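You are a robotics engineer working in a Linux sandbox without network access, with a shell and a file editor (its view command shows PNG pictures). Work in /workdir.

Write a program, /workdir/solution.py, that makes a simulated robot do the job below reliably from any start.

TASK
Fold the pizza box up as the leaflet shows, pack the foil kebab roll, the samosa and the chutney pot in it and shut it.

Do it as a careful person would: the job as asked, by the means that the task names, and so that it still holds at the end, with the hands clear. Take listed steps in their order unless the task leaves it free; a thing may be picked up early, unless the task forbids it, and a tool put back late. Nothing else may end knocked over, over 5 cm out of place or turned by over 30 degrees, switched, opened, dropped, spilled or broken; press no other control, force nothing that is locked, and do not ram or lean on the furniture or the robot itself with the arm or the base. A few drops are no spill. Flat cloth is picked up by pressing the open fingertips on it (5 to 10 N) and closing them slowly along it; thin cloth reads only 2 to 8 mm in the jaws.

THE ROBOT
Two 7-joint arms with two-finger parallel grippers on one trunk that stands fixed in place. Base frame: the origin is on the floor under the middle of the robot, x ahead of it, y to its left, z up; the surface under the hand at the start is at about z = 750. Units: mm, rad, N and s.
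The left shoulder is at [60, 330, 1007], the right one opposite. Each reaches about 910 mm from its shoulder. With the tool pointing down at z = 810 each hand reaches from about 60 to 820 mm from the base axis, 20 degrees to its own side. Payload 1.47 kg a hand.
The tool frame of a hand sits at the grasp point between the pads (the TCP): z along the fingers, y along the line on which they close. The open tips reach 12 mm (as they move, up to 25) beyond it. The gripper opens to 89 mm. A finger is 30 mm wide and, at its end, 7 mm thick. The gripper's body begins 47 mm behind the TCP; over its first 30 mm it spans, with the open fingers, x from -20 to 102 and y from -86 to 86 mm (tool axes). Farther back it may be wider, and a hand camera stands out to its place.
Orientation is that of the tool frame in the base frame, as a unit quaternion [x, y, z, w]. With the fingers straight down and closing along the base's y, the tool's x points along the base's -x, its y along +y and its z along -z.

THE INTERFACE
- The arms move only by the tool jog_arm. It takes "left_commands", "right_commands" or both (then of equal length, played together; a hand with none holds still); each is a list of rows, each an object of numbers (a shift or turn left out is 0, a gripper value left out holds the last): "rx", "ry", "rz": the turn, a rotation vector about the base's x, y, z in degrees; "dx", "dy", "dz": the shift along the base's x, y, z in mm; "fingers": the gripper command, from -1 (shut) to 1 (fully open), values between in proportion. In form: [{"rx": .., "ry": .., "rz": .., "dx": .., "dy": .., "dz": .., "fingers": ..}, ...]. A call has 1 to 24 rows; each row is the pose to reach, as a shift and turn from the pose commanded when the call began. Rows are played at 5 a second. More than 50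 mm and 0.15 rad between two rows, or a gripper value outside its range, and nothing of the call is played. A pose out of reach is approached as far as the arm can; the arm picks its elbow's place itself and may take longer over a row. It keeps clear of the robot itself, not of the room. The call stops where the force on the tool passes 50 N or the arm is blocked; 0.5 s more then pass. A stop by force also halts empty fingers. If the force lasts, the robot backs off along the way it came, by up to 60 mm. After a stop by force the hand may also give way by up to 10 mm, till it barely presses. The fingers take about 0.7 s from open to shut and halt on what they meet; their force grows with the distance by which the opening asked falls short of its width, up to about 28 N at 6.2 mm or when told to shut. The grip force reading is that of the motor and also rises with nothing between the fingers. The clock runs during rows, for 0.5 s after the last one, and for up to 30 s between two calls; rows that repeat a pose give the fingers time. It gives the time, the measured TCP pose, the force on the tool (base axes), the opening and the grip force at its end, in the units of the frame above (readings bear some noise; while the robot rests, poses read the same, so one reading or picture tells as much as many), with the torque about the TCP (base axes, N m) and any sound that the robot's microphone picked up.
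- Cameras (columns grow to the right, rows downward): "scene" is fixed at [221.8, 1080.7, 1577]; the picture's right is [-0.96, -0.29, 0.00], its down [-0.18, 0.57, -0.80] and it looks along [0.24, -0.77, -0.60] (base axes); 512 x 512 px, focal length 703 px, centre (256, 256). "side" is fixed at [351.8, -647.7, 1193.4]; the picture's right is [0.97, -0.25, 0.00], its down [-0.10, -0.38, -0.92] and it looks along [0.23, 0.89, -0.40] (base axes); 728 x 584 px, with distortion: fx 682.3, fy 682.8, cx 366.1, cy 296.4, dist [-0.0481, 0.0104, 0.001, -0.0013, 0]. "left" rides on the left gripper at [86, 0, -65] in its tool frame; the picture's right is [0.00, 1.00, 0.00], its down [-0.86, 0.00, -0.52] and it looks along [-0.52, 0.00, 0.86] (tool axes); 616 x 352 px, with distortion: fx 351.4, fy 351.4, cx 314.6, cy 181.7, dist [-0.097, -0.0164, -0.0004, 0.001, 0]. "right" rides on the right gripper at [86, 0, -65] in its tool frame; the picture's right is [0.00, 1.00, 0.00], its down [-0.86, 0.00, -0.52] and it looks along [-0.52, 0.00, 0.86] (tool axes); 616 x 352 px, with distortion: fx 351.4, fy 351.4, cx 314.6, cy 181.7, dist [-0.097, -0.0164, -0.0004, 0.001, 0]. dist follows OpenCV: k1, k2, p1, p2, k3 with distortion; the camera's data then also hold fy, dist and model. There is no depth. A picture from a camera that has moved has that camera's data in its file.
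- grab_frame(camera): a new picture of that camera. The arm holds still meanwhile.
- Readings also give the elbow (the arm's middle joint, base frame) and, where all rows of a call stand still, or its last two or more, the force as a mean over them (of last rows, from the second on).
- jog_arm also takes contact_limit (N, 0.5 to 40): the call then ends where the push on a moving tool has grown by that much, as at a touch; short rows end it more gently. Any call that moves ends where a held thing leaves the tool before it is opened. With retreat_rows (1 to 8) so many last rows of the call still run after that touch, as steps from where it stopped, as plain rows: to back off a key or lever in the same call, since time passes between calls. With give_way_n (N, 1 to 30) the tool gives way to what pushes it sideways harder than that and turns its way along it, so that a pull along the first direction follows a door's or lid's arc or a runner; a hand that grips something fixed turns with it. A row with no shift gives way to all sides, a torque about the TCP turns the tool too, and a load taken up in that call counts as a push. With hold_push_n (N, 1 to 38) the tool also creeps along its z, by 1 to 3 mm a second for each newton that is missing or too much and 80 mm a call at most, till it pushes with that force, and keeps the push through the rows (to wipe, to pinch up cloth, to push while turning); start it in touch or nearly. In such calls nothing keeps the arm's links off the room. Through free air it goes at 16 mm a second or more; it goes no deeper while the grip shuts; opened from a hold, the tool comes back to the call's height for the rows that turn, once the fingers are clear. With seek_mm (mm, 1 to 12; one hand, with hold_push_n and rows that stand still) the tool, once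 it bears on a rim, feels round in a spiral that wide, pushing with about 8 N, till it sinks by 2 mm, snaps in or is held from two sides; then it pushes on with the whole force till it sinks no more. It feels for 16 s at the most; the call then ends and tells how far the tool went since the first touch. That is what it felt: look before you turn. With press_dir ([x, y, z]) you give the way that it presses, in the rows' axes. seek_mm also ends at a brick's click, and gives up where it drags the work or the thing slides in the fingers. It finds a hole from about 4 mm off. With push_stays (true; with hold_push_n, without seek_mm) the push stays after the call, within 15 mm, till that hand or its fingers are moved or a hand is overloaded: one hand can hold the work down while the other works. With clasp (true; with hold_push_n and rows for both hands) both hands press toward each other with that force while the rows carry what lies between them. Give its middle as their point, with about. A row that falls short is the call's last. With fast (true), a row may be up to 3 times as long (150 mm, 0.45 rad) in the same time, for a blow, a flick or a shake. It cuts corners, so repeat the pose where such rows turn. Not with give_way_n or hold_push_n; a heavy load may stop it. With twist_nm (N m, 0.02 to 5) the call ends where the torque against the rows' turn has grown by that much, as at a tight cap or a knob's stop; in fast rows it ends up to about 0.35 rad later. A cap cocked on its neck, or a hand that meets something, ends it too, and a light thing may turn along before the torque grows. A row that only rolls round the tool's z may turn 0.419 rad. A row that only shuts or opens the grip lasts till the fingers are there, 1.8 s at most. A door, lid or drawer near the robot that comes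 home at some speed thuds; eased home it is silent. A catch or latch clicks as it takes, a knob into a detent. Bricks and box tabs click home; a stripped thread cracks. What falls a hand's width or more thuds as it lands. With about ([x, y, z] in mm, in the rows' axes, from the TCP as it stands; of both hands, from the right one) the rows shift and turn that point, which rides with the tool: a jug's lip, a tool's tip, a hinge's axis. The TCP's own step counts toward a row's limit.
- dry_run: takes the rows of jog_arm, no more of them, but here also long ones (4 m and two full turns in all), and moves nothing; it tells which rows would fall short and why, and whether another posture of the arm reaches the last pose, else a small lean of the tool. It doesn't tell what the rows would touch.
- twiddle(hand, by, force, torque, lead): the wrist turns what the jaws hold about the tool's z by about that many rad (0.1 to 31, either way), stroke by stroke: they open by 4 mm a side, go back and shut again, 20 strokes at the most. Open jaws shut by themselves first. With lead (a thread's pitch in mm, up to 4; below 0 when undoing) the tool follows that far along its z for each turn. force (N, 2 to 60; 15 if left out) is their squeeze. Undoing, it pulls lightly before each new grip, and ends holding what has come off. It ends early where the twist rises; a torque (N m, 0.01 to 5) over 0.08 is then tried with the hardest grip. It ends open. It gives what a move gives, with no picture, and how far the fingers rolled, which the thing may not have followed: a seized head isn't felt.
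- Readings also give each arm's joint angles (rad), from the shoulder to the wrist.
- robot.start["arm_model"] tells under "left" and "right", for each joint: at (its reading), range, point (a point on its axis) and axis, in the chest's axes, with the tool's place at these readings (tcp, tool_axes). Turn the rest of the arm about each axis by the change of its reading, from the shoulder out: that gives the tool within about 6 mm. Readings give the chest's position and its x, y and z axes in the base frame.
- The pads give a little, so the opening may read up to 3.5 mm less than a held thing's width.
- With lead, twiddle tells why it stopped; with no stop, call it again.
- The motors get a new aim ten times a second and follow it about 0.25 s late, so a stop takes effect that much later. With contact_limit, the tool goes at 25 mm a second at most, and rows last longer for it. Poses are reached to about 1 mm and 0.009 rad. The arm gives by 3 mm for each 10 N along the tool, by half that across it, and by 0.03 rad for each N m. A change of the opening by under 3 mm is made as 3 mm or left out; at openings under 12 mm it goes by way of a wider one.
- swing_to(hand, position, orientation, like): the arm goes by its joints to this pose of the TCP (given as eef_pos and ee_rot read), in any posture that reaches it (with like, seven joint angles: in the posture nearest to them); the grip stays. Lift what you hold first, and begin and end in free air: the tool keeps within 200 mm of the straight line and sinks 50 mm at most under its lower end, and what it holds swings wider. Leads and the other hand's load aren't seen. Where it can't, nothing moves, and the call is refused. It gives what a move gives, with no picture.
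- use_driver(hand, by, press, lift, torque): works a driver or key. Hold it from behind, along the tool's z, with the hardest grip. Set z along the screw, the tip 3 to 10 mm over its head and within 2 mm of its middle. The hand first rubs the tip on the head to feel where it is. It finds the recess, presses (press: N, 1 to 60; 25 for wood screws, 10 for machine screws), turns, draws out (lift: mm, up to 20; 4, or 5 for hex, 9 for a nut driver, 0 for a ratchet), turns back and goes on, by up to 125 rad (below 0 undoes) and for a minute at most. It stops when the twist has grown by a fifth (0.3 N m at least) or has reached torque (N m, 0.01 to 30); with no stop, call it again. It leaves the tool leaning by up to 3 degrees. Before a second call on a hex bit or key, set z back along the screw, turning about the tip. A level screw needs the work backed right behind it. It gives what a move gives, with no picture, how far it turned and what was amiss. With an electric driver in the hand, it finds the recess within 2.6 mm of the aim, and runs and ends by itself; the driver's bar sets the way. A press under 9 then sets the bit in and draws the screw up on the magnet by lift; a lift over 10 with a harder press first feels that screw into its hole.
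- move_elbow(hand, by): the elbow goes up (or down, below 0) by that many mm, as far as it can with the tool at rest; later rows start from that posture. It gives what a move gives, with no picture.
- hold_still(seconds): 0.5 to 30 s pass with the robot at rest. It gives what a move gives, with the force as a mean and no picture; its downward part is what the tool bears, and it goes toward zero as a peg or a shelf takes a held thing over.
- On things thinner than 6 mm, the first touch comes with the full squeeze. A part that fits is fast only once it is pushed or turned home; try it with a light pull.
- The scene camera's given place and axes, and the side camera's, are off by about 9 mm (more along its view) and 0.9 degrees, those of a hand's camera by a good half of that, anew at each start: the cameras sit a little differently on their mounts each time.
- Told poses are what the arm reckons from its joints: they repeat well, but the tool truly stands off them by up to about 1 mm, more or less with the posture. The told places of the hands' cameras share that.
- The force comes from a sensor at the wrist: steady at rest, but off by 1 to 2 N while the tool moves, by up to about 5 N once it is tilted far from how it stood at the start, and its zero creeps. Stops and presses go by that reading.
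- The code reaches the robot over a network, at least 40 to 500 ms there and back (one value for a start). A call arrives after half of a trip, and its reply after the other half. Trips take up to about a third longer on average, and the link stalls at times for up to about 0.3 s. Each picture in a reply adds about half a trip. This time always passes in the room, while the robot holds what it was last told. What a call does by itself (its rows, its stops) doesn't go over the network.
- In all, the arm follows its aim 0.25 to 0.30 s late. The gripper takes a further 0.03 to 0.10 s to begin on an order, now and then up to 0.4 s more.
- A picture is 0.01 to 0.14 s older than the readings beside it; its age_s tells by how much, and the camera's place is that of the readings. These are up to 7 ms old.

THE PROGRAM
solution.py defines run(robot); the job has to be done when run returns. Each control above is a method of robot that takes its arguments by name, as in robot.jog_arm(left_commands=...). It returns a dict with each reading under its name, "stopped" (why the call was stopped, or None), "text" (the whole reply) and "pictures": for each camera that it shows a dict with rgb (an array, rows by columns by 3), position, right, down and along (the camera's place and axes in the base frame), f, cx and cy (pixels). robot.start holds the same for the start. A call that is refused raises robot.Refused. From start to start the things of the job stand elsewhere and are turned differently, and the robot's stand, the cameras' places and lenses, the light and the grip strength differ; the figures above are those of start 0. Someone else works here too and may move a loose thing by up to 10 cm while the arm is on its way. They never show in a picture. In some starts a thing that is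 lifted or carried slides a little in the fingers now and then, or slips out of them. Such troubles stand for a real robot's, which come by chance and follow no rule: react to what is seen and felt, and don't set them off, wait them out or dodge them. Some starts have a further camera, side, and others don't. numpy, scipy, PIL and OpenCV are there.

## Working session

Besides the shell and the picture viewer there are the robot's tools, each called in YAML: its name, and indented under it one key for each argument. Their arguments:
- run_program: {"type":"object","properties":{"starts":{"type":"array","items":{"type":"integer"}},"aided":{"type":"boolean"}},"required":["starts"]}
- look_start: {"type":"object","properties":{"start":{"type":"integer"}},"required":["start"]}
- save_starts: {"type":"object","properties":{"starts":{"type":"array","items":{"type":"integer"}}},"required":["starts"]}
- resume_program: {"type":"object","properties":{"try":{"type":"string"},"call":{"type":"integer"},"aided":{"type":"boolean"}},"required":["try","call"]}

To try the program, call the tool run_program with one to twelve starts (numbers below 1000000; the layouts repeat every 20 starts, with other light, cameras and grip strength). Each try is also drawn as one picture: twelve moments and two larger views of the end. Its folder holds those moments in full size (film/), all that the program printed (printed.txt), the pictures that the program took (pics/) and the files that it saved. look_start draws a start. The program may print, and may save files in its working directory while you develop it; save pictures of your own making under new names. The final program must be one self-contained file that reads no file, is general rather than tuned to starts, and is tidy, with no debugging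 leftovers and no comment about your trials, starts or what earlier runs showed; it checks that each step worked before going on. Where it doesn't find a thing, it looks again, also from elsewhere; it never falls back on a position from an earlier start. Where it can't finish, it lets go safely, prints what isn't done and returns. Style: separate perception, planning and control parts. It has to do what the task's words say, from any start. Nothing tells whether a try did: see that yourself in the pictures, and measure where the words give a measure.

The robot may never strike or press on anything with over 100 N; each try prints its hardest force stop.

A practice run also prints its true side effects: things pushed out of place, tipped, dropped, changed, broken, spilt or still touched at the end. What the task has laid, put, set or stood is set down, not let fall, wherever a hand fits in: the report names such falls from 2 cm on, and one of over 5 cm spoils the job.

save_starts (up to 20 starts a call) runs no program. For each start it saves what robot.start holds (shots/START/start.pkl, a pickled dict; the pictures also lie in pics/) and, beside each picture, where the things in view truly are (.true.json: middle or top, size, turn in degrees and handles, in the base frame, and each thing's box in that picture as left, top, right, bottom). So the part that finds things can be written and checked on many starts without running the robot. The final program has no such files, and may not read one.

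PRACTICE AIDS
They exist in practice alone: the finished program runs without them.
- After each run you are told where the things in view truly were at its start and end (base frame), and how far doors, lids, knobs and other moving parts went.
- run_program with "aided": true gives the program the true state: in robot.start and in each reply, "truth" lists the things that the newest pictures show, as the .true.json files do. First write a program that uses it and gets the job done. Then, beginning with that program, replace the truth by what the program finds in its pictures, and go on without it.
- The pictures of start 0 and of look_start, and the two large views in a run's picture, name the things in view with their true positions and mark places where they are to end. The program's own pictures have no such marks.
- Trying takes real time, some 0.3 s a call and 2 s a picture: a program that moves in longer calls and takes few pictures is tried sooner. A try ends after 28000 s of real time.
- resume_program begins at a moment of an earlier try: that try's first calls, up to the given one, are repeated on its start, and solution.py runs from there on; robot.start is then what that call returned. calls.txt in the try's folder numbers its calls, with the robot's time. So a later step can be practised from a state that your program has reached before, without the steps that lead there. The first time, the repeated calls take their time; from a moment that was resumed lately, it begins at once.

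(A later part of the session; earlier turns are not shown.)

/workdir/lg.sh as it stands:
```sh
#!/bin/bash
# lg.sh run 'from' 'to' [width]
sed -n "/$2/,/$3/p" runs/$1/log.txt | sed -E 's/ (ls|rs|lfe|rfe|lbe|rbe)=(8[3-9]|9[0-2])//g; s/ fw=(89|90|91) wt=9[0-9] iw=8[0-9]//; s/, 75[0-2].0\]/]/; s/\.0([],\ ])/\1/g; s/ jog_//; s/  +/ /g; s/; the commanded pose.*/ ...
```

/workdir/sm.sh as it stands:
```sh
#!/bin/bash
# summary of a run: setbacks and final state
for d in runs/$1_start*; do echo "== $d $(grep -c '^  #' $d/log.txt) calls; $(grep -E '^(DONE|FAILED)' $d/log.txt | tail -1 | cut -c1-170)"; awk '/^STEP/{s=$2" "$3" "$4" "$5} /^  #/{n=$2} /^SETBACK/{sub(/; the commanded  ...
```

```bash
cd /workdir && cat src/55_skills.py
```

```text
class Finger:
    """A shut hand at work on the box, in a frame with x along its heading and z up from the table."""

    def __init__(self, rig, box, origin):
        self.rig, self.hand = rig, origin.hand
        self.origin, self.tool = origin.pose(box)
        self.frame = turn(UP, box.yaw + origin.heading)
        self.zero = np.zeros(3)

    @property
    def tip(self):
        return (self.rig.pose(self.hand)[0] - self.origin) @ self.frame

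    @property
    def aim(self):
        return (self.rig.aim[self.hand][0] - self.origin) @ self.frame

    @property
    def force(self):
        return (self.rig.force(self.hand) - self.zero) @ self.frame

    def pose_at(self, point):
        return self.origin + self.frame @ point, self.tool

    def go(self, *points, step=40):
        self.rig.move(self.hand, *map(self.pose_at, points), step=step)

    def lower(self, point):
        """Come down on a point from above, and take the force there for zero."""
        self.rig.lower(self.hand, self.pose_at(point))
        self.zero = self.rig.force(self.hand)

    def loading(self, force, angle):
        """The shift that brings the push on the end of a flap at this angle to the given force."""
        along = vec(cos(angle), 0, sin(angle))
        return -along * (force - self.force @ along) / 2.2 + Y * self.force[1] / 3

    def prise(self, end, radius, angles):
        """Lift a flat flap by friction on its end, so that it stays up a little, and get under it.

        Gives where the flap's end and the table were felt, less where they were expected.
        """
        self.go((end + 6, 0, -1), step=2)
        for _ in range(3):
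            if self.force[2] > 2 or self.tip[2] < -1:
                break
            self.go(self.aim - 1.5 * UP)
        floor = self.tip[2] if self.force[2] > 2 else 0.7      # beyond the table's edge, none is felt
        light = self.aim + UP * (floor - self.tip[2] + max(0, self.force[2]) / 3.3 + 0.4)
        self.go(light, (end - 3, 0, light[2]), step=2)
        for _ in range(4):
            if self.force[0] > 14:
                break
            shift = self.loading(18, 0)
            sink = 0.33 * (self.frame @ shift) @ self.rig.outward(self.hand)
            self.go(self.aim + shift + UP * (sink + (self.force[2] - 2) / 3), step=3)
        felt = self.tip[0]
        if abs(felt - end) > 7:
            raise Setback("the flap's end was not where it was seen")

        def push(angle):
            """The higher the flap's end, the less of a push it takes, and the sooner it snaps through."""
            return np.interp(angle, (12, 37), (22, 12))

        def arc_to(angle, force):
            now = np.degrees(np.arcsin(np.clip((self.tip[2] - floor) / radius, 0, 1)))
            unweight = UP * max(0, self.force[2]) / 3 * (now < 2)
            arc = radius * vec(cos(angle) - cos(now), 0, sin(angle) - sin(now))
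            return self.aim + arc + self.loading(force, now) + unweight

        self.go(arc_to(5, push(5)), step=3.5)
        for _ in range(5):
            if not 4 < self.force[0] < push(5) - 1:
                break
            self.go(self.aim + 1.5 * self.loading(push(5) + 1, 5), step=2)
        for angle in angles:
            self.go(arc_to(angle, push(angle)), step=3.5)
            if self.force[0] < 4 and angle < 25:
                raise Setback("the finger slipped off the flap's end")
            if self.force[0] < push(angle) / 2 and angle >= 25:
                break
        self.go(arc_to(17, 4), step=5)
        self.go((felt + 5, 0, self.tip[2]), (felt + 5, 0, floor + 1.5), (felt - 4, 0, floor + 1.5), step=6)
        return vec(felt - end, 0, floor)

    def reach_under(self, end):
        """Get under the end of a flap that has been lifted before."""
        self.go((end + 6, 0, 1.5), (end - 4, 0, 1.5), step=4)
        return np.zeros(3)

    def push_up(self, crease, length):
        """From under a flap's end, push it most of the way up; gives the force that this takes."""
        self.go(*(crease + vec(length * cos(a) + 1.5 * sin(a) - 4, 0, length * (sin(a) - sin(14)) + 1.5)
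                  for a in (30, 45, 60)), step=5)
        return self.force[0]

    def push_over(self, crease, length, over):
        """Fold a flap on to an angle, dwell there and ease it back."""
        hinge, radius = crease + UP * CARD / 2, length - 7

        def behind(angle):
            return hinge + turn(-Y, angle) @ vec(radius, 0, -CARD / 2)

        if over < 110:
            self.go(behind(over) - 3 * UP, step=9)
            self.go(behind(75) - 3 * UP, behind(45), behind(45) + 10 * X, step=7)
            return
        self.go(behind(90) - 3 * UP, *map(behind, (105, 120, 135)), step=9)
        for _ in range(14):
            arm = self.tip - hinge
            angle = bearing(arm[0], arm[2]) + 1.4
            if norm(self.force) > 24 or angle > over - 1:
                break
            along, _, onward = turn(-Y, angle).T
            outward = np.clip(self.force @ along / 3 + (radius - np.hypot(arm[0], arm[2])) / 2, -2, 2)
            ahead = np.clip(1.1 * (over - angle), 2, 5.5)
            self.go(self.aim + onward * ahead + along * outward + Y * self.force[1] / 3, step=3)
        self.rig.wait(2.5)
        self.go(*map(behind, (135, 120, 105)), step=8)
        self.go(behind(90), behind(75), step=2.5)
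        self.go(crease + vec(18, 0, length + 15))

    def stand_front_up(self, crease):
        """From under the inner wall's end, raise the front wall and tip the inner wall over it."""
        radius = FRONT_LENGTH - 6
        for angle in (16, 24, 33, 43, 55, 68, 82):
            if angle > 16:
                wanted = np.interp(angle, (20, 45, 70), (4.5, 3.5, 3))
                radius += np.clip(0.6 * (self.force[0] - wanted), -2, 3) * cos(angle)
            self.go(crease + vec(radius * cos(angle), 0, radius * sin(angle) - 13), step=6)
        self.go(*(crease + vec(-2 - 42 * sin(a), 0, 56 + 42 * cos(a)) for a in (30, 45, 60, 75)), step=6)
        if self.force[2] < 1.5:
            raise Setback("the front wall did not come up with the finger")


class WallRoller:
    """The right hand rolling the inner wall over the ears and working its tabs into their slots."""

    HAND = "right"

    def __init__(self, rig, box, zero):
        self.rig, self.box, self.zero = rig, box, zero

    def jaws(self, outer, inner, height, step=5, higher=0.0):
        """Put the fingertips' faces at two values of the box's y, at wish the inner one higher."""
        gap = np.hypot(inner - outer, higher)
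        axes = turn(self.box.axes[:, 0], bearing(inner - outer, higher)) @ pointing_down(self.box.yaw)
        middle = self.box.at((0, (outer + inner) / 2, height + higher / 2))
        self.rig.move(self.HAND, (tcp_for(middle, axes, gap), axes), step=step, gap=gap)

    def relax(self, down):
        """Give way to the forces on the shut jaws, but for a push down."""
        position, axes = self.rig.aim[self.HAND]
        give = (self.rig.force(self.HAND) - self.zero - down * UP) / (4, 4, 3)
        self.rig.play({self.HAND: [(position + give, axes)]}, 0)

    def rock(self, angles, finger, down):
        """Tilt the shut jaws, angle by angle, about the tip of the outer (-1) or inner (1) finger."""
        for angle in angles:
            position, axes = self.rig.aim[self.HAND]
            pivot = position + 25 * axes[:, 2] + finger * self.box.axes[:, 1] * self.rig.gap(self.HAND) / 2
            tilt = turn(self.box.axes[:, 0], angle)
            self.rig.play({self.HAND: [(pivot + tilt @ (position - pivot), tilt @ axes)]}, 0)
            self.relax(down)

    def roll_to(self, angle, outer):
        inner = -90 + 38 * sin(angle) - 1.5 * cos(angle)
        self.jaws(outer, inner, 56 + 38 * cos(angle) + 1.5 * sin(angle) - (6.4 if angle > 110 else 0))

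    def straddle(self):
        """With one finger on the inner wall, open the other behind the front wall."""
        self.jaws(-56.5, -56.5, 68, 40)
        self.jaws(-80, -56.5, 68, 40)
        self.jaws(-104, -54, 66, 40)
        self.roll_to(90, -104)
        self.roll_to(105, -102)

    def catch(self):
        """Straddle a wall that has been rolled before and has sprung back, and push it upright."""
        self.jaws(-146, -66, HOVER - 50, 40)
        self.jaws(-146, -66, 36, 12)
        self.jaws(-99, -25, 36)
        if norm(self.rig.force(self.HAND) - self.zero) > 9:
            raise Setback("the front wall would not come upright")
        self.jaws(-99, -27, 42, higher=24)
        self.jaws(-99, -54, 46, higher=17)
        self.jaws(-99, -54, 44)

    def roll(self):
        """Close the jaws on both walls, bearing the inner one down."""
        for angle, outer in ((120, -99), (135, -98.5), (150, -98), (165, -98), (175, -98)):
            self.roll_to(angle, outer)
        self.rig.set_gap(self.HAND, 0)
        if not 5 < self.rig.gap(self.HAND) < 27:
            raise Setback("the inner wall did not roll over")

    def latch(self):
        """Rock the tabs over the base and back until both have clicked home."""
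        clicks = self.rig.clicks
        for _ in range(3):
            self.relax(2)
        for _ in range(3):
            self.rock((4, 4, 4, -4, -4, -4), -1, 2)
            self.rig.wait(2)
            self.rock((-4, -4, -4, 4, 4, 4), 1, 6)
            if self.rig.clicks >= clicks + 2:
                break

    def press_home(self):
        """Let go and press the wall's top down with a finger; gives the height at which it ends."""
        self.rig.set_gap(self.HAND, 25)
        self.rig.shift(self.HAND, 50 * UP)
        self.rig.set_gap(self.HAND, 0)
        finger = Finger(self.rig, self.box, Spot(self.HAND, (0, -90, 0), 0))
        finger.lower((0, 0, 62))
        for _ in range(8):
            finger.go(finger.aim - 3.5 * UP)
            if finger.force[2] > 29:
                break
        height = finger.tip[2]
        finger.go((0, 0, 70), step=10)
        return height


class FoodHandler:
    """One hand taking a food up with a light squeeze, carrying it and setting it down."""

    STEP = 3.1      # the jaws make none under 3 mm

    def __init__(self, rig, hand, kind):
        self.rig, self.hand, self.kind = rig, hand, kind
        self.gap = kind.grip + 3 * self.STEP

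    def tighten(self, share=1.0):
        """Close step by step until the jaws feel this share of the food's squeeze."""
        while self.rig.squeeze(self.hand) < share * self.kind.squeeze:
            if self.gap < self.kind.grip - 1.5 * self.STEP:
                self.rig.laden = False
                raise Setback(f"the {self.kind.name} is not in the fingers")
            self.gap -= self.STEP
            self.rig.set_gap(self.hand, self.gap)

    def pick(self, take):
        rig, hand, wide = self.rig, self.hand, self.kind.wide
        rig.move(hand, take.pose(wide, back=55), gap=wide)
        rig.move(hand, take.pose(wide, back=5), step=6, contact_limit=4)
        rig.move(hand, take.pose(self.kind.grip), gap=self.gap)
        self.tighten()
        rig.laden = True
        self.carry(take, 12, back=3, step=6)

    def carry(self, grip, lift, back=0.0, **options):
        """Move with the food, taking a firmer hold wherever it shifts in the fingers."""
        for _ in range(5):
            try:
                self.rig.move(self.hand, grip.pose(self.kind.grip, lift, back), **options)
                return self.tighten(0.75)
            except Slip:
                self.rig.wait(0.5)
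                self.tighten()
        raise Setback(f"the {self.kind.name} keeps slipping")

    def carry_along(self, grips, height):
        """Carry the food over the places of these grips."""
        for grip in grips:
            back = 0 if grip is grips[-1] else 15
            self.carry(grip, height + back * grip.axes[2, 2], back, step=25)

    def set_down(self, put):
        """Lower the food until it bears, let go and draw the hand out."""
        rig, hand = self.rig, self.hand
        self.carry(put, 16, step=12, contact_limit=4)
        zero = rig.force(hand)
        rig.laden = False
        for lift in np.arange(13.5, -2, -2.5):
            rig.move(hand, put.pose(self.kind.grip, lift))
            if (rig.force(hand) - zero)[2] > 1.8:
                break
        rig.set_gap(hand, self.kind.width + 12)
        rig.move(hand, put.pose(self.kind.grip, lift, back=40), step=12)
        rig.move(hand, put.pose(self.kind.grip, FOOD_HOVER - 55, back=55))
```

```bash
cd /workdir && cat src/60_job.py
```

```text
# ======================================================================================
# The job
# ======================================================================================

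class Job:
    """The leaflet's steps, the packing and the shutting. A step that fails is tried anew."""

    TRIES = 4

    def __init__(self, robot):
        self.rig = Rig(robot)
        self.watch = Watch(self.rig)

    @property
    def box(self):
        return self.watch.box

    @property
    def planner(self):
        return Planner(self.rig.arms, self.watch.table)

    def steps(self):
        return [("find the blank and the foods", self.watch.survey),
                ("fold one side up", self.fold_first_side),
                ("fold the other side up", self.fold_second_side),
                *((f"fold the {end} ears in", partial(self.fold_ears, end)) for end in END_PINS),
                ("stand the front wall up and roll it over", self.roll_front),
                *((f"fold the lid's {fold.name} up", partial(self.fold_flap, fold, LID_WORK)) for fold in LID_FLAPS),
                ("raise the lid", self.raise_lid),
                *((f"pack the {kind.name}", partial(self.pack, KINDS[:i + 1])) for i, kind in enumerate(KINDS)),
                ("shut the lid", self.shut_lid)]

    def carry_out(self):
        steps = self.steps()
        while steps and self.attempt(*steps[0]):
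            steps.pop(0)
        self.withdraw()
        print("Not done: " + "; ".join(title for title, _ in steps) if steps else "The box is packed and shut.")

    def attempt(self, title, step):
        for count in range(self.TRIES):
            try:
                if count and self.watch.table:
                    self.withdraw()
                    self.watch.find_again()
                step()
                return True
            except Setback as setback:
                print(f"Setback in the step '{title}': {setback}")
        return False

    def withdraw(self):
        """Let go of whatever is held or pressed, and take both hands clear."""
        self.rig.laden = False
        for hand in sorted(HANDS, key=self.rig.pressing.__contains__):
            for action in (self.rig.unpin, self.rig.let_go, partial(self.rig.rise, height=self.rig.CLEAR)):
                with suppress(Setback):
                    action(hand)
        for hand in (*HANDS, "left"):
            with suppress(Setback):
                self.rig.park(hand)

    def take_by_wall(self, side, goal=None):
        """Grip a side wall, which sets it upright; at wish, slide the box by it to a goal."""
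        rig, low, high = self.rig, wall_spot(side), wall_spot(side, HOVER)
        rig.bring({low.hand: high.pose(self.box)})
        self.watch.follow(self.watch.views(low.hand))
        rig.set_gap(low.hand, 36)
        rig.lower(low.hand, low.pose(self.box))
        rig.grip_card(low.hand)
        if goal:
            rig.move(low.hand, *map(low.pose, self.planner.route(self.box, goal)), step=15)
            self.watch.box = replace(goal, folds=self.box.folds)
        self.watch.box = self.box.folded({f"{side} side": 90})
        rig.set_gap(low.hand, 30)
        rig.move(low.hand, high.pose(self.box))
        rig.set_gap(low.hand, 0)
        self.watch.follow(self.watch.views(low.hand))

    def standing_sides(self):
        return [side for side in HANDS if self.box.fold(f"{side} side") > 79]

    def settle_box(self, work):
        """Slide the box to where the hands can do this work."""
        for _ in range(3):
            goal = self.planner.place(self.box, work)
            if goal is self.box:
                return
            self.take_by_wall(max(HANDS, key=lambda side: min(60, self.box.fold(f"{side} side"))), goal)
            if self.box.apart(goal) < 12:
                return
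        raise Setback("the box would not go to its place")

    def pin_down(self, pin, force, lookout, brace=(0, 0, 0)):
        """Pin the card with one hand, and take a look at it with the other."""
        rig = self.rig
        rig.bring({spot.hand: spot.at_height(HOVER).pose(self.box) for spot in (lookout, pin)})
        if self.watch.follow(self.watch.views(lookout.hand)) > 40:
            raise Setback("the box has been moved")
        rig.lower(pin.hand, pin.at_height(CARD + 3).pose(self.box))
        rig.pin(pin.hand, force, self.box.axes @ brace)
        if self.watch.follow(self.watch.views(lookout.hand)) > 15:
            raise Setback("the box has been moved")

    def fold_first_side(self):
        if not self.standing_sides():
            self.fold_flap(self.planner.side_in_place(self.box, HANDS))

    def fold_second_side(self):
        for side in HANDS:
            fold = side_fold(side, side)
            self.fold_flap(fold, TRAY_WORK + fold.pairs())

    def fold_flap(self, fold, work=None):
        """Fold a flap, unless it stands already; at wish, slide the box to the place for some work first."""
        if self.box.fold(fold.name) > fold.rest - 14:
            return
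        if work:
            self.settle_box(work)
        length = fold.panel.length
        lookout = fold.spot(length + 6, HOVER)
        self.pin_down(fold.pin, 37, lookout, fold.brace * fold.panel.outward)
        finger = Finger(self.rig, self.box, fold.spot(0))
        finger.lower((length + 6, 0, 6))
        ears = [name for name, panel in PANELS.items() if panel.parent == fold.name]
        self.watch.expect({fold.name: self.box.fold(fold.name)})
        flat = self.box.fold(fold.name) < 12
        crease = finger.prise(length, length, (11, 22, 33)) if flat else finger.reach_under(length)
        if finger.push_up(crease, length) < 1.5 and flat:
            raise Setback(f"the {fold.name} did not come up with the finger")
        finger.push_over(crease, length, fold.over)
        self.watch.expect({fold.name: fold.rest, **dict.fromkeys(ears, -35)})
        self.rig.shift(finger.hand, 40 * UP)
        self.rig.move(finger.hand, lookout.pose(self.box))
        self.rig.unpin(fold.pin.hand)
        self.watch.follow(self.watch.views(finger.hand), doubt=[fold.name, *ears])
        if self.box.fold(fold.name) < fold.rest - 14:
            raise Setback(f"the {fold.name} did not stay up")

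    def fold_ears(self, end):
        rig, pin = self.rig, END_PINS[end]
        sides = [side for side in ("right", "left") if self.box.fold(f"{side} {end} ear") < 70]
        if not sides:
            return
        self.settle_box(TRAY_WORK)
        lookouts = [ear_spot(side, end, 0).at_height(HOVER) for side in sides]
        self.pin_down(pin, 16, lookouts[0])
        for side, lookout in zip(sides, lookouts):
            name, hand = f"{side} {end} ear", lookout.hand
            if lookout is not lookouts[0]:
                rig.move(hand, lookout.pose(self.box))
                self.watch.follow(self.watch.views(hand))

            def poses(*angles, clear=0):
                return [ear_spot(side, end, angle, clear).pose(self.box) for angle in angles]

            first = min(self.box.fold(name), 0) - 18
            rig.lower(hand, *poses(first, clear=8))
            rig.move(hand, *poses(*np.linspace(first, 158, 15)), step=14)
            jammed = norm(rig.force(hand)) > 9
            rig.wait(2.5)
            rig.move(hand, *poses(140, 120, 105), step=8)
            rig.move(hand, *poses(90, 72), step=3)
            rig.rise(hand, TABLE + 110)
            rig.move(hand, lookout.pose(self.box))
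            self.watch.expect({name: 86})
            moved = self.watch.follow(self.watch.views(hand), doubt=[name])
            if jammed or moved > 14 or self.box.fold(name) < 70:
                self.watch.expect({name: 0})
                raise Setback(f"the {name} did not go in")
        rig.unpin(pin.hand)

    def roll_front(self):
        rig = self.rig
        self.settle_box(TRAY_WORK)
        for side in HANDS:
            self.take_by_wall(side)
        self.watch.expect({name: self.box.fold(name) for name in FRONT_PANELS})
        roller = self.straddle_front()
        roller.roll()
        roller.latch()
        height = roller.press_home()
        rig.move(roller.HAND, FRONT.spot(40, HOVER).pose(self.box))
        rig.unpin(FRONT.pin.hand)
        self.watch.expect(dict.fromkeys(FRONT_PANELS, 90))
        self.watch.follow(self.watch.views(roller.HAND), doubt=["front wall", "wall top"])
        if self.box.fold("front wall") < 80 or not 50 < height < 60:
            raise Setback("the inner wall's tabs did not take")
        tray = [name for name in PANELS if name.endswith(("side", "ear", *FRONT_PANELS))]
        self.watch.lock({name: 86 if "back ear" in name else 90 for name in tray})

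    def straddle_front(self):
        """Stand the front wall up from however it lies, and get the jaws round it and the inner wall."""
        rig, curl = self.rig, sum(map(self.box.fold, FRONT_PANELS))
        if curl > 125:
            self.pin_down(FAR_PIN, 25, FRONT.spot(FRONT_LENGTH + 6))
            roller = WallRoller(rig, self.box, rig.force(WallRoller.HAND))
            roller.catch()
            return roller
        self.pin_down(FRONT.pin, 35, FRONT.spot(FRONT_LENGTH + 6), FRONT.brace * FRONT.panel.outward)
        finger = Finger(rig, self.box, FRONT.spot(0))
        finger.lower((FRONT_LENGTH + 6, 0, 6))
        crease = finger.prise(FRONT_LENGTH, 57.5, (10, 20, 30, 37, 43)) if curl < 10 else finger.reach_under(FRONT_LENGTH)
        finger.stand_front_up(crease)
        x, y, _ = self.box.at(-Y * (crease[0] + 0.8))
        roller = WallRoller(rig, replace(self.box, x=x, y=y), finger.zero)
        roller.straddle()
        return roller

    def raise_lid(self):
        """Break the back wall's crease in by swinging the lid up by a wing."""
        rig, hand = self.rig, wing_spot(0).hand
        if self.box.fold("back wall") > 15:
            return
        self.settle_box(LID_WORK)
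        self.pin_down(LID_PIN, 20, wing_spot(0, 16, 55))

        def poses(*angles, out=0, off=0):
            return [wing_spot(angle, out, off).pose(self.box) for angle in angles]

        rig.move(hand, *poses(0, out=16, off=55), gap=55)
        rig.move(hand, *poses(0, out=16), step=15, contact_limit=7)
        rig.move(hand, *poses(0), step=4, gap=20)
        rig.grip_card(hand)
        self.watch.expect({"back wall": 26, "lid": -1})
        rig.move(hand, *poses(*np.linspace(4, 76, 17)), step=14)
        rig.wait(2.5)
        rig.move(hand, *poses(*range(70, 29, -5)), step=12)
        rig.set_gap(hand, 14)
        rig.move(hand, *poses(30, out=16), step=4, gap=55)
        rig.move(hand, *poses(30, out=16, off=55), step=15)
        rig.unpin(LID_PIN.hand)
        rig.rise(hand, TABLE + 280, gap=0)
        self.watch.follow(self.watch.views(hand), doubt=["back wall"])
        if self.box.fold("back wall") < 15:
            raise Setback("the lid did not stay up")

    def pack(self, kinds):
        """Put those of the foods into the box that are not in it yet, and see that they all lie there."""
        watch = self.watch
        for kind in kinds:
            if kind.name not in watch.foods:
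                raise Setback(f"the {kind.name} was not found")
            if not watch.foods[kind.name].lies_in(self.box):
                if len(kinds) == 1:
                    self.settle_box(CLASP_WORK)
                self.transfer(kind)
        lookout = Spot("left", (0, 15, HOVER), -90)
        self.rig.bring({lookout.hand: lookout.pose(self.box)})
        views = watch.views(lookout.hand)
        watch.follow(views)
        for kind in kinds:
            food = watch.spot_food(kind, views, self.box.origin, 75)
            if food is None or not food.lies_in(self.box):
                raise Setback(f"the {kind.name} does not lie in the box")

    def transfer(self, kind):
        """Carry a food into the box; if anything is in the way, put it back."""
        take, put = self.close_in(kind)
        way, height = self.planner.carriage(take, put, self.box)
        handler = FoodHandler(self.rig, take.hand, kind)
        try:
            handler.pick(take)
            handler.carry_along(way, height)
            if self.watch.follow(self.watch.views(OTHER[take.hand])) > 12:
                raise Setback("the box has been moved")
            handler.set_down(put)
        except Setback:
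            if self.rig.laden:
                self.rig.rise(take.hand, put.pose(kind.grip, height)[0][2])
                handler.carry_along([take], height)
                handler.set_down(take)
            raise

    def close_in(self, kind):
        """Bring an open hand over a food, looking from afar and then from near, and plan its transfer."""
        rig, watch = self.rig, self.watch
        others = [food for food in watch.foods.values() if food.kind is not kind]
        gap = kind.wide
        take, put = self.planner.transfer(watch.foods[kind.name], self.box, others)
        low = False
        for _ in range(8):
            if low:
                rig.move(take.hand, take.pose(gap, back=55), gap=gap)
            else:
                rig.bring({take.hand: take.pose(gap, lift=FOOD_HOVER - 55, back=55)})
            food = watch.spot_food(kind, watch.views(take.hand), take.point, 25 if low else 125)
            if food is None and not low:
                break
            if food is None:
                low = False
                continue
            before = take
            take, put = self.planner.transfer(food, self.box, others, like=take)
            steady = take.hand == before.hand and norm(turn_between(take.axes, before.axes)) < 0.3
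            if low and steady and norm(take.point - before.point) < 8:
                return take, put
            low = steady and norm(take.point - before.point) < 40
        raise Setback(f"the {kind.name} was lost from sight")

    def shut_lid(self):
        rig = self.rig
        if self.box.fold("lid") < 60:
            self.settle_box(CLASP_WORK)
            self.swing_lid_over()
        lookout = Spot("left", (0, -45, HOVER + 40), 0)
        rig.bring({lookout.hand: lookout.pose(self.box)})
        self.watch.follow(self.watch.views(lookout.hand), doubt=["lid"])
        if self.box.fold("lid") < 60:
            raise Setback("the lid sprang open")
        finger = Finger(rig, self.box, lookout.at_height(0))
        finger.go((0, 0, 130))
        finger.zero = rig.force(finger.hand)
        for height in (110, 95, 85, 75, 68, 62, 58, 55, 53, 51):
            finger.go((0, 0, height), step=6)
            if finger.force[2] > 10:
                break
        rig.wait(2.5)
        finger.go((0, 0, 65), step=3)
        rig.move(finger.hand, Spot("left", (110, 0, HOVER), 0).pose(self.box))
        self.watch.expect({"lid": 90})
        self.watch.follow(self.watch.views(finger.hand), doubt=["lid"])
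        if self.box.fold("lid") < 86:
            raise Setback("the lid does not stay shut")

    def swing_lid_over(self):
        """Clasp the wings upright between two fingers and carry the lid over until they are inside."""
        rig, watch = self.rig, self.watch

        def paths(*places):
            return {hand: [clasp_spot(hand, *place).pose(self.box) for place in places] for hand in HANDS}

        def beside(half_width, lift=0.0):
            return self.box.fold("back wall"), self.box.fold("lid"), 140, half_width, lift

        # The right hand comes in from the front, under the left arm.
        rig.bring({"left": clasp_spot("left", *beside(128, 70)).pose(self.box),
                   "right": clasp_spot("right", *CLASP_END, 70, 110).pose(self.box)})
        rig.move_both(paths(beside(128, 70)), 22)
        if watch.follow(watch.views(*HANDS)) > 40:
            raise Setback("the box has been moved")
        rig.move_both(paths(beside(128, 60), beside(128)), 15, contact_limit=7)
        zero = {hand: rig.force(hand) for hand in HANDS}
        rig.move_both(paths(beside(100)), 8)
        rig.move_both(paths(beside(85.5)), 4)
        for stretch in SHUTTING:
            if any((rig.force(hand) - zero[hand]) @ self.box.axes[:, 0] * SIDE[hand] < 1 for hand in HANDS):
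                watch.expect({fold.name: fold.rest for fold in LID_FLAPS})
                raise Setback("a wing slipped from the fingers")
            watch.lock({"left wing": 90, "right wing": 90, "flap": 100})
            rig.move_both(paths(*stretch), 10)
            watch.expect({"back wall": min(stretch[-1][0] - 5, 88), "lid": stretch[-1][1]})
            watch.follow(watch.views(*HANDS))
        rig.move_both(paths((*CLASP_END, 96)), 3)
        rig.move_both(paths((*CLASP_END, 105, 40)))


def run(robot):
    Job(robot).carry_out()
```

```bash
cd /workdir && cat src/10_geometry.py && grep -n "class Kind" -A75 src/30_perception.py && cat dev_tail.py && cat lg.sh sm.sh
```

```text
"""Fold a pizza box from its flat blank, pack three foods in it and shut it.

Parts, in order: geometry, models (box, gripper, arms), perception, planning, control, the job.
Lengths are in mm, forces in N and angles in degrees, but for the arms' joints (rad).
"""
import itertools
from contextlib import suppress
from dataclasses import dataclass, field, replace
from functools import partial

import cv2
import numpy as np
from scipy import ndimage
from scipy.spatial import cKDTree
from scipy.spatial.distance import cdist
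from scipy.spatial.transform import Rotation

# ======================================================================================
# Geometry
# ======================================================================================

TABLE = 750.0
X, Y, UP = np.eye(3)
HANDS = ("left", "right")
SIDE = {"left": 1, "right": -1}
OTHER = {"left": "right", "right": "left"}


class Setback(Exception):
    """A step did not go as it should."""


class Slip(Setback):
    """What a hand carries has shifted in its fingers, or left them."""


def vec(*values):
    return np.array(values, float)


def norm(v):
    return float(np.linalg.norm(v))


def unit(v):
    return np.asarray(v, float) / norm(v)


def sin(degrees):
    return np.sin(np.radians(degrees))


def cos(degrees):
    return np.cos(np.radians(degrees))


def bearing(x, y):
    return float(np.degrees(np.arctan2(y, x)))


def wrap(degrees, period=360):
    return (degrees + period / 2) % period - period / 2


def turn(axis, degrees):
    return Rotation.from_rotvec(unit(axis) * degrees, degrees=True).as_matrix()


def turn_between(first, second):
    """The rotation vector (rad) that takes the first axes into the second."""
    return Rotation.from_matrix(second @ first.T).as_rotvec()


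def along_outline(corners, spacing):
    """Evenly spread points on a closed, anticlockwise outline, and its outward normals there."""
    points, normals = [], []
    for a, b in zip(corners, np.roll(corners, -1, 0)):
        count = max(1, round(norm(b - a) / spacing))
        points += [a + (b - a) * (i + 0.5) / count for i in range(count)]
        normals += [np.cross(unit(b - a), UP)] * count
    return np.array(points), np.array(normals)


def inside(corners, points):
    """Which of the points lie within a polygon (even-odd rule, first two coordinates)."""
    x, y = points[..., 0, None], points[..., 1, None]
    a, b = corners, np.roll(corners, -1, 0)
    spans = (a[:, 1] > y) != (b[:, 1] > y)
    left_of = ((b[:, 0] - a[:, 0]) * (y - a[:, 1]) > (b[:, 1] - a[:, 1]) * (x - a[:, 0]))
    return (spans & (left_of == (b[:, 1] > a[:, 1]))).sum(-1) % 2 == 1
```

```bash
cd /workdir && cat t22.py t23.py t21.py dev_load.py; ls runs | tail -30; ls runs/071_start41
```

```text
from dev_load import *
from t21 import track
def knots(a,q):
    tcp,tool,places,_=a.forward(q); return [*places[[0,2,3,4,6]],tcp-85*tool[:,2],tcp]
def L(a,q):
    k=knots(a,q); tcp,tool=a.forward(q)[:2]
    return [np.linspace(u,v,30) for u,v in zip(k,k[1:])]+[np.array([tcp+tool@vec(92,0,-76)])]
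for name,box in (('bad',Box(375,-19,12)),('ok',Box(392,-55,6)),('ok34',Box(415,-41,9))):
  for place in ((27,-1,140,128,70),(27,-1,140,128,0),(*SHUTTING[1][-1],)):
    T=[]
    for h in HANDS:
        a=ARMS[h]; pose=clasp_spot(h,*place).pose(box)
        q0=a.posture(*(clasp_spot('left',27,-1,140,128,70) if h=='left' else clasp_spot('right',*CLASP_END,128,100)).pose(box))
        q=track(a,q0,pose); q2=a.posture(*pose); T.append(L(a,q))
        if name=='bad' and place[-1]==70: print(h,q,q2,np.array(knots(a,q)).round())
    D=np.array([[np.linalg.norm(u[:,None]-v,axis=2).min() for v in T[1]] for u in T[0]]).round().astype(int)
    print(name,place,D.min(),np.unravel_index(D.argmin(),D.shape), D[:4,3:].min(1))
import re,glob,sys
for food in ('foil','samosa','chutney'):
  print(food)
  for d in sorted(sum((glob.glob(f'runs/{r}_start*') for r in sys.argv[1:]),[])):
    L=open(d+'/log.txt').read()
    m=re.search(r'STEP pack the %s.*?\n(DONE|FAILED)'%food,L,re.S)
    if not m: continue
    out=[]; on=False
    for l in m[0].split('\n'):
        if l.startswith('SETBACK'): out.append('||'); on=False
        k=re.search(r'(jog_|hold) (\w) \[\s*\S+\s+\S+\s+([\d.]+)\s*\] F\[(.*?)\] g([\d.]+)/([\d.]+)',l)
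        if not k: continue
        z,g,s=float(k[3]),float(k[5]),float(k[6])
        if z<790 and g>15 and (on or g<{'foil':45,'samosa':60,'chutney':62}[food]) : on=True
        if on and g>15:
            t=f"{g:.0f}/{s:.1f}"+('^' if z>800 else '')+('!' if 'left the' in l else '')
            out.append(t)
    print(d[5:8],d[14:],' '.join(out[:17]))
from dev_load import *
import re
def track(arm,q,pose):
    p0,R0=arm.forward(q)[:2]; sp=turn_between(R0,pose[1]); q=q.copy()
    for k in np.linspace(0,1,25)[1:]:
        for _ in range(2):
            tcp,now,places,axes=arm.forward(q)
            e=np.r_[p0+(pose[0]-p0)*k-tcp,turn_between(now,Rotation.from_rotvec(sp*k).as_matrix()@R0)]
            J=np.vstack([np.cross(axes,tcp-places).T,axes.T]); q+=np.linalg.pinv(J)@e
    return q
def links(a,q):
    tcp,tool,places,_=a.forward(q); knots=[*places[[3,4,6]],tcp-85*tool[:,2]]
    return [np.linspace(a,b,30) for a,b in zip(knots,knots[1:])]
if __name__=='__main__':
  for d in sorted(glob.glob('runs/06[34]_start*')):
    L=open(d+'/log.txt').read().split('STEP')
    for part in L[2:4]:
        part=part.split('SETBACK')[0] if 'would m' in part.split('SETBACK')[0] else part
        best=None; pin=None
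        for l in part.split('\n'):
            m=re.search(r'jog_ (\w) \[([^]]*)\] F\[([^]]*)\] g\S+ (\(\w F)?.*\[\[(.*?)\] ([-\d.]+)',l)
            if not m: continue
            p=np.array(m[2].split(),float)
            if not m[4] and float(m[3].split()[2])>20: pin=(m[1],p)
            if m[4] and (re.search('[lr]s=15[6-9]',l) or 'would m' in l): best=(m[1],p,float(m[6]),'would m' in l,np.array(m[5].split(','),float)); break
        if not best: continue
        wh,ph=({'l':'left','r':'right'}[x[0]] for x in (best,pin)); box=Box(*best[4][:2],best[2]); side='left' if box.local(best[1])[0]<0 else 'right'
        f=side_fold(side,ph); T=[]
        for s,p in ((f.pin,pin[1]),(f.spots()[1],best[1])):
            a=ARMS[s.hand]; q=a.posture(*s.at_height(HOVER).pose(box)); T.append(links(a,track(a,q,(p,s.pose(box)[1]))))
        D=np.array([[np.linalg.norm(a[:,None]-b,axis=2).min() for b in T[1]] for a in T[0]]).round().astype(int)
        if best[3] or D[:2].min()<125: print(d[5:],side,'pin',ph,D.ravel(),'BLOCKED' if best[3] else '')
import glob,pickle,numpy as np
np.set_printoptions(precision=2,suppress=True,linewidth=170)
for f in sorted(glob.glob('/workdir/src/*.py')): exec(compile(open(f).read(),f,'exec'))
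START=pickle.load(open('/workdir/shots/0/start.pkl','rb'))
ARMS={h:Arm(h,START) for h in HANDS}
import cv2
def overlay(v,box,scale=1):
    im=np.clip(np.exp(v.light)[...,None]*np.dstack([np.exp(-v.colour[...,0]/2-v.colour[...,1]/6),np.exp(v.colour[...,1]/3),np.exp(v.colour[...,0]/2-v.colour[...,1]/6)])*1.25,0,255)
    im=(im*(0.6+0.4*v.seen[...,None])).astype(np.uint8); im[...,0]=np.where(v.seen<.5,np.minimum(255,im[...,0].astype(int)+60),im[...,0])
    im=cv2.resize(im,None,fx=scale,fy=scale,interpolation=cv2.INTER_CUBIC)
    if box is not None:
        e=v.edges(box,3); fr=box.frames(); m=e.misses(v,fr)
        A,S=(np.array(p)[e.panel] for p in zip(*fr.values())); px=v.project(np.einsum('nij,nj->ni',A,e.flat)+S)
        for p,f,d in zip(px,e.found,m): cv2.circle(im,tuple(np.int32(((p+.5)*scale-.5)*8)),8,(0,200,0) if f and abs(d)<1.5 else (0,0,255),-1,cv2.LINE_AA,3)
    return im
def grid(ims,cols,path):
    h,w=max(i.shape[0] for i in ims),max(i.shape[1] for i in ims)
    ims=[cv2.copyMakeBorder(i if i.ndim==3 else cv2.cvtColor(i,cv2.COLOR_GRAY2BGR),0,h-i.shape[0],0,w-i.shape[1],0) for i in ims]; ims+= [ims[0]*0]*(-len(ims)%cols)
    cv2.imwrite(path,np.vstack([np.hstack(ims[k:k+cols]) for k in range(0,len(ims),cols)]))
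def survey_views(i,run='052'):
    L=pickle.load(open(f'/workdir/runs/{run}_start{i}/log.pkl','rb'))
    cams={h:Camera(white_of([s['pic'] for s in L if s['hand']==h])) for h in HANDS}
    return cams,[View(s['pic'],cams[s['hand']],s['reading'][s['hand']+'_finger_gap'],ARMS[OTHER[s['hand']]].spheres(vec(*s['reading'][OTHER[s['hand']]+'_joint angles']))) for s in L]
def true_box(T):
    """least squares pose from the truth's panel middles"""
    t=T['pizza box']; b=Box(*t['centre'][:2],t['yaw'])
    return b
def load(run):
    D=pickle.load(open(glob.glob(f'/workdir/runs/{run}/dev.pkl')[0],'rb'))
    for s in D['shots']: s['shot'][1]['rgb']=cv2.imdecode(s['shot'][1]['rgb'],1)
    cams={h:Camera(*c) for h,c in D['cams'].items()}
    return D['shots'],cams
def mkview(s,cams): h,p,g,a=s['shot']; return View(p,cams[h],g,a)
064_start21
064_start22
064_start25
064_start29
064_start31
064_start33
064_start34
064_start35
064_start36
064_start37
064_start38
064_start39
065_start22
066_start21
067_start21
068_start37
069_start34
070_start34
071_start40
071_start41
071_start42
071_start45
071_start49
071_start51
071_start53
071_start55
071_start56
071_start57
071_start58
071_start59
calls.txt
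dev.pkl
film
film.png
log.txt
pics
printed.txt
solution.py
```

```bash
cd /workdir && grep -n "KINDS" -B32 -A40 src/*.py | sed -n 1,95p | cut -d- -f3- | cut -c1-140; cat dev_tail.py; cat lg.sh sm.sh
```

```text
def pot_look(chart, view, height):
    warm, green = chart.of(view, view.colour, height).transpose(2, 0, 1)
    return ramp(green - 0.5 * np.abs(warm), 0.06, 0.13) * ramp(warm, -0.15, -0.05)


def rounded(corners, radius):
    """The outline of a polygon grown by a radius."""
    rim = np.array([corner + radius * vec(cos(a), sin(a), 0) for corner in corners for a in range(0, 360, 15)])
    return rim[cv2.convexHull(np.float32(rim[:, :2]), returnPoints=False)[:, 0]]


@dataclass
class Kind:
    """A sort of food. It is gripped along its own y, where it has the given width."""
    name: str
    outline: np.ndarray
    width: float
    period: float       # the turn after which it looks the same
    grip_step: float    # the turn between two ways to grip it
    look: object
    look_height: float
    grip: float         # the opening at which the jaws hold it
    squeeze: float      # the least force that they should feel then
    berth: tuple        # its place in the box

    @property
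    def wide(self):
        """The opening with which the jaws come down on it."""
        return self.width + 22


FOOD_HEIGHT = 29.0
src/35_table.py:99:KINDS = (
    Kind("foil kebab roll", rounded(block((-44, 44), (-9, 9), [0]), 9), width=36, period=180, grip_step=180,
         look=foil_look, look_height=24, grip=30, squeeze=2.7, berth=(38, 20)),
    Kind("samosa", rounded([(-22, -12.7, 0), (22, -12.7, 0), (0, 25.4, 0)], 5.5), width=49, period=120, grip_step=60,
         look=pastry_look, look_height=14, grip=46, squeeze=2.0, berth=(-35, 45)),
    Kind("chutney pot", rounded([(0, 0, 0)], 25.5), width=51, period=15, grip_step=30,
         look=pot_look, look_height=26, grip=49, squeeze=4.0, berth=(-35, -25)),
)


@dataclass
class Food:
    kind: Kind
    centre: np.ndarray
    yaw: float
    score: float = 1.0

    def outline(self):
        return self.centre + self.kind.outline @ turn(UP, self.yaw).T

    def cloud(self):
        rim = along_outline(self.outline(), 6)[0]
        return np.vstack([rim, (rim + self.centre) / 2]) + UP * FOOD_HEIGHT

    def spine(self):
        half = max(0, np.ptp(self.kind.outline[:, 0]) - self.kind.width) / 2
        return self.centre + np.outer([-half, 0, half], turn(UP, self.yaw)[:, 0])

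    def lies_in(self, box):
        """Whether it is inside the box, and leaves the lid's wings and flap room to enter."""
        x, y, _ = box.local(self.outline()).T
        return np.abs(x).max() < 81 and -70 < y.min() and y.max() < 92


def find_food(kind, views, low, high, cell, table=None):
    """The place between two corners that looks most like the food, with bare surroundings.

    Of several views, three have to agree for a full score. A table's clutter is left out.
    """
    margin = 76
    chart = Chart(np.subtract(low, margin), np.add(high, margin), cell)

        other = OTHER[hand]
        arm = self.rig.arms[other].spheres(self.rig.joints(other))
        return hand, picture or self.rig.picture(hand), self.rig.gap(hand), arm

    def view(self, hand, picture, gap, other_arm):
        return View(picture, self.cameras[hand], gap, other_arm)

    def views(self, *hands):
        return [self.view(*self.shot(hand)) for hand in hands]

    def look_round(self):
        shots = []
        for hand in HANDS:
            self.rig.rise(hand, self.rig.CLEAR)
        self.rig.play({hand: [self.rig.aim[hand]] for hand in HANDS}, 0)
        for pair in self.LOOKOUTS:
            for hand, (*position, heading, lean) in zip(HANDS, pair):
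                self.rig.swing(hand, (vec(*position), pointing_down(heading, lean)))
            shots += [self.shot(hand) for hand in HANDS]
        return shots



# ---- development tail: logging against the truth ----
import pickle, time, traceback, zlib, base64
np.set_printoptions(precision=1, suppress=True, linewidth=200)
DEV = dict(calls=0, truth={}, shots=[], step='', log=open('log.txt', 'w'))
SHORT = {'left side': 'ls', 'right side': 'rs', 'left front ear': 'lfe', 'right front ear': 'rfe', 'left back ear': 'lbe', 'right back ear': 'rbe',
         'front wall': 'fw', 'wall top': 'wt', 'inner wall': 'iw', 'back wall': 'bw', 'lid': 'l', 'flap': 'lf', 'left wing': 'llw', 'right wing': 'rlw'}
def tname(n): return 'pizza box ' + {'flap': 'lid flap', 'left wing': 'left lid wing', 'right wing': 'right lid wing'}.get(n, n)
def log(*a): print(*a, file=DEV['log'], flush=True)
def tfolds(): return {n: DEV['truth'][tname(n)].get('now') for n in SHORT if tname(n) in DEV['truth']}
def tstate():
    b = DEV['truth'].get('pizza box', {})
    return f"[{b.get('centre')} {b.get('yaw')} " + ' '.join(f"{SHORT[n]}={v:.0f}" for n, v in tfolds().items() if v is not None and abs(v) > .5) + ']'
_call = Rig.call
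def call(self, control, **a):
    DEV['calls'] += 1
    try: r = _call(self, control, **a)
    except Setback as e:
        log('  #', DEV['calls'], 'REFUSED', str(e)[:200]); raise
    t = r.get('truth')
    if t: DEV['truth'].update({x['name']: x for x in (t['things'] if isinstance(t, dict) else t)})
    if control not in ('grab_frame', 'dry_run'):
        hs = [h for h in HANDS if h + '_commands' in a or a.get('hand') == h]
        held = [f"({h[0]} F{vec(*r[h+'_ft_force'])})" for h in self.pressing if h not in hs]
        extra = [l for l in r['text'].split('\n') if not l.startswith(('left_', 'right_', 'chest', 't:', 'left joints', 'right joints', 'stops so far'))]
        log('  #', DEV['calls'], round(r['t'], 1), control[:4], *[f"{h[0]} {vec(*r[h+'_eef_pos'])} F{vec(*r[h+'_ft_force'])} g{r[h+'_finger_gap']}/{r[h+'_gripper_force']}" for h in hs], *held, tstate(), *[e[:150] for e in extra])
    return r
Rig.call = call
_shot = Watch.shot
def shot(self, hand, picture=None):
    s = _shot(self, hand, picture); pic = {**s[1], 'rgb': cv2.imencode('.webp', s[1]['rgb'], [cv2.IMWRITE_WEBP_QUALITY, 101])[1]}
    DEV['shots'].append(dict(n=DEV['calls'], step=DEV['step'], shot=(s[0], pic, *s[2:]), box=(self.box.x, self.box.y, self.box.yaw, dict(self.box.folds)), loose=list(self.loose), truth=dict(DEV['truth'])))
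    return s
Watch.shot = shot
_fit = fit_box
def fit_box(views, box, *a, **k):
    b, q = _fit(views, box, *a, **k); t = DEV['truth'].get('pizza box'); tf = tfolds()
    err = f"err {b.x-t['centre'][0]:.1f} {b.y-t['centre'][1]:.1f} {b.yaw-t['yaw']:.1f}" if t else f'{b.x:.1f} {b.y:.1f} {b.yaw:.1f}'
    log(f"FIT {len(DEV['shots'])-1} q={q:.2f} {err}", *[f"{SHORT[n]}={b.fold(n):.0f}/{tf.get(n)}" for n in (a[0] if a else ())])
    return b, q
_food = find_food
def find_food(kind, views, *a):
    f = _food(kind, views, *a); t = DEV['truth'].get(kind.name)
    log(f"FOOD {len(DEV['shots'])-1} {kind.name} s={f.score:.2f} {f.centre[:2]} {f.yaw:.0f}", t and (t['centre'], t['yaw'], t['tilt']))
    if t and OPT.get('true_food'):
        yaw = t['yaw'] + 90 * (kind.name == 'samosa')
        return Food(kind, vec(*t['centre'][:2], TABLE) - (kind.name == 'samosa') * 6.3 * turn(UP, yaw)[:, 1], yaw)
    return f
def state(job):
    w = job.watch; t = w.table
    return dict(cams={h: (c.white, c.offset) for h, c in w.cameras.items()}, box=(w.box.x, w.box.y, w.box.yaw, w.box.folds), loose=w.loose,
                foods={n: (f.centre, f.yaw) for n, f in w.foods.items()}, aim=job.rig.aim,
                table=t and (t.edge, np.uint8(t.to_clutter == 0), np.uint8(t.to_things == 0)), arm=DEV['arm'], calls=DEV['calls'])
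def restore(job, s):
    w = job.watch; K = {k.name: k for k in KINDS}
    w.cameras = {h: Camera(*c) for h, c in s['cams'].items()}; w.box = Box(*s['box']); w.loose = s['loose']
    w.foods = {n: Food(K[n], *f) for n, f in s['foods'].items()}; job.rig.aim = s['aim']
    t = w.table = Table.__new__(Table); t.chart = Chart((150, -600), (950, 800), 2.5); t.edge = s['table'][0]; DEV['calls'] = s['calls']
    t.to_clutter, t.to_things = (np.float32(ndimage.distance_transform_edt(m == 0) * 2.5) for m in s['table'][1:])
_attempt = Job.attempt
def attempt(self, title, step):
    DEV['step'] = title; DEV.setdefault('states', {})[title] = pickle.dumps(state(self))
    log('STEP', title, 'call', DEV['calls'], 'cpu', round(time.process_time()))
    def logged():
        try: step()
        except Setback as e:
            log('SETBACK', e, 'line', [f.lineno for f in traceback.extract_tb(e.__traceback__)], [f.name for f in traceback.extract_tb(e.__traceback__)]); raise
    ok = _attempt(self, title, logged); log('DONE' if ok else 'FAILED', title, tstate()); return ok
Job.attempt = attempt
def run(robot):
    s = OPT.get('state') and pickle.loads(zlib.decompress(base64.b64decode(OPT['state'])))
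    if s: robot.start.update(s['arm'])
    DEV['arm'] = {k: robot.start[k] for k in ('arm_model', 'chest position')}
    job = Job(robot); Job.TRIES = OPT.get('tries', Job.TRIES); steps = job.steps()
    if s: restore(job, s)
    job.steps = lambda: [steps[i] for i in OPT.get('steps', range(len(steps)))]
    if OPT.get('nosettle'): job.settle_box = lambda stage: None
    try: (experiment if OPT.get('exp') else Job.carry_out)(job)
    finally: pickle.dump(dict(shots=DEV['shots'], states=DEV.get('states'), cams=state(job)['cams']), open('dev.pkl', 'wb'))
#!/bin/bash
# lg.sh run 'from' 'to' [width]
sed -n "/$2/,/$3/p" runs/$1/log.txt | sed -E 's/ (ls|rs|lfe|rfe|lbe|rbe)=(8[3-9]|9[0-2])//g; s/ fw=(89|90|91) wt=9[0-9] iw=8[0-9]//; s/, 75[0-2].0\]/]/; s/\.0([],\ ])/\1/g; s/ jog_//; s/  +/ /g; s/; the commanded pose.*//' | cut -c1-${4:-200}
#!/bin/bash
# summary of a run: setbacks and final state
for d in runs/$1_start*; do echo "== $d $(grep -c '^  #' $d/log.txt) calls; $(grep -E '^(DONE|FAILED)' $d/log.txt | tail -1 | cut -c1-170)"; awk '/^STEP/{s=$2" "$3" "$4" "$5} /^  #/{n=$2} /^SETBACK/{sub(/; the commanded pose[^\[]*/,""); sub(/ \(the readings are from after the stop\)/,""); sub(/line \[[0-9, ]*\]/,""); gsub(/\047/,""); sub(/logged, /,""); sub(/, move, move_both, play/,""); print "   #"n, s":", substr($0,9,190)}' $d/log.txt; done
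```

```bash
cd /workdir && grep -n "STEP shut" -A16 runs/071_start41/log.txt | cut -c1-420 | head -30
```

```text
554:STEP shut the lid call 514 cpu 24
555-  # 515 824.8 swin l [ 330.1  330.5 1080.2] F[0.1 0.1 0.5] g0.0/15.1 [[377.0, -29.0, 751.0] 12.0 ls=90 rs=90 lfe=90 rfe=90 lbe=85 rbe=87 fw=90 wt=94 iw=86 bw=27 l=-1 lf=98 llw=47 rlw=50]
556-  # 516 827.4 swin l [466.3 258.  943.8] F[0.3 0.  0.7] g0.0/15.6 [[377.0, -29.0, 751.0] 12.0 ls=90 rs=90 lfe=90 rfe=90 lbe=85 rbe=87 fw=90 wt=94 iw=86 bw=27 l=-1 lf=98 llw=47 rlw=50]
557-  # 517 832.4 swin r [296.2 -84.1 945.9] F[ 0.   0.2 -0.1] g0.0/17.0 [[377.0, -29.0, 751.0] 12.0 ls=90 rs=90 lfe=90 rfe=90 lbe=85 rbe=87 fw=90 wt=94 iw=86 bw=27 l=-1 lf=98 llw=47 rlw=50]
558-  # 518 836.2 jog_ l [467.4 259.2 942.8] F[-0.4  0.3  0.8] g0.0/15.5 r [192.5 163.6 944.6] F[ 0.  -0.2  0.1] g0.0/17.0 [[377.0, -29.0, 751.0] 12.0 ls=90 rs=90 lfe=90 rfe=90 lbe=85 rbe=87 fw=90 wt=94 iw=86 bw=27 l=-1 lf=98 llw=47 rlw=50] stopped in row 14 (left hand): the arm was blocked (arm near the other arm); the commanded pose is now the measured one
559-SETBACK stopped in row 14 (left hand): the arm was blocked (arm near the other arm); the commanded pose is now the measured one line [2038, 1916, 1950, 1148, 1125] ['logged', 'shut_lid', 'swing_lid_over', 'move_both', 'play']
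560-  # 519 838.9 swin l [ 330.6  330.  1079.9] F[0.2 0.  0.7] g0.0/15.8 [[377.0, -29.0, 751.0] 12.0 ls=90 rs=90 lfe=90 rfe=90 lbe=85 rbe=87 fw=90 wt=94 iw=86 bw=27 l=-1 lf=98 llw=47 rlw=50]
561-  # 520 842.9 swin r [ 330.1 -270.1 1080.8] F[-0.2  0.3  0. ] g0.0/17.5 [[377.0, -29.0, 751.0] 12.0 ls=90 rs=90 lfe=90 rfe=90 lbe=85 rbe=87 fw=90 wt=94 iw=86 bw=27 l=-1 lf=98 llw=47 rlw=50]
562-  # 521 843.7 jog_ l [ 330.6  330.  1079.9] F[0.2 0.1 0.7] g0.0/15.8 r [ 330.1 -269.9 1080.7] F[-0.3  0.2  0. ] g0.0/17.3 [[377.0, -29.0, 751.0] 12.0 ls=90 rs=90 lfe=90 rfe=90 lbe=85 rbe=87 fw=90 wt=94 iw=86 bw=27 l=-1 lf=98 llw=47 rlw=50]
563-  # 522 846.2 swin l [ 310.2  229.8 1120.4] F[0.1 0.1 0.7] g0.0/15.4 [[377.0, -29.0, 751.0] 12.0 ls=90 rs=90 lfe=90 rfe=90 lbe=85 rbe=87 fw=90 wt=94 iw=86 bw=27 l=-1 lf=98 llw=47 rlw=50]
564-  # 523 848.8 swin r [ 310.6 -189.6 1120.7] F[-0.3  0.2 -0.2] g0.0/17.5 [[377.0, -29.0, 751.0] 12.0 ls=90 rs=90 lfe=90 rfe=90 lbe=85 rbe=87 fw=90 wt=94 iw=86 bw=27 l=-1 lf=98 llw=47 rlw=50]
565-  # 526 852.3 swin l [ 639.8  199.8 1089.3] F[0.2 0.3 0.4] g0.0/15.4 [[377.0, -29.0, 751.0] 12.0 ls=90 rs=90 lfe=90 rfe=90 lbe=85 rbe=87 fw=90 wt=94 iw=86 bw=27 l=-1 lf=98 llw=47 rlw=50]
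566-  # 527 856.2 swin r [ 640.  -110.7 1090.5] F[-0.5  0.1 -0.4] g0.0/16.9 [[377.0, -29.0, 751.0] 12.0 ls=90 rs=90 lfe=90 rfe=90 lbe=85 rbe=87 fw=90 wt=94 iw=86 bw=27 l=-1 lf=98 llw=47 rlw=50]
567-  # 530 858.7 swin l [ 519.6  330.4 1089.8] F[0.  0.  0.6] g0.0/15.5 [[377.0, -29.0, 751.0] 12.0 ls=90 rs=90 lfe=90 rfe=90 lbe=85 rbe=87 fw=90 wt=94 iw=86 bw=27 l=-1 lf=98 llw=47 rlw=50]
568-  # 531 860.8 swin r [ 520.3 -230.7 1090.2] F[0.1 0.6 0.2] g0.0/16.9 [[377.0, -29.0, 751.0] 12.0 ls=90 rs=90 lfe=90 rfe=90 lbe=85 rbe=87 fw=90 wt=94 iw=86 bw=27 l=-1 lf=98 llw=47 rlw=50]
569-FIT 66 q=0.93 err 0.3 0.1 -0.1 rlw=51/50.2 lf=97/98.0 llw=49/47.3 bw=26/27.4 l=1/-0.9
570-FIT 66 q=0.93 err 0.2 0.1 -0.1 rlw=51/50.2 lf=97/98.0 llw=50/47.3 bw=26/27.4 l=1/-0.9
```

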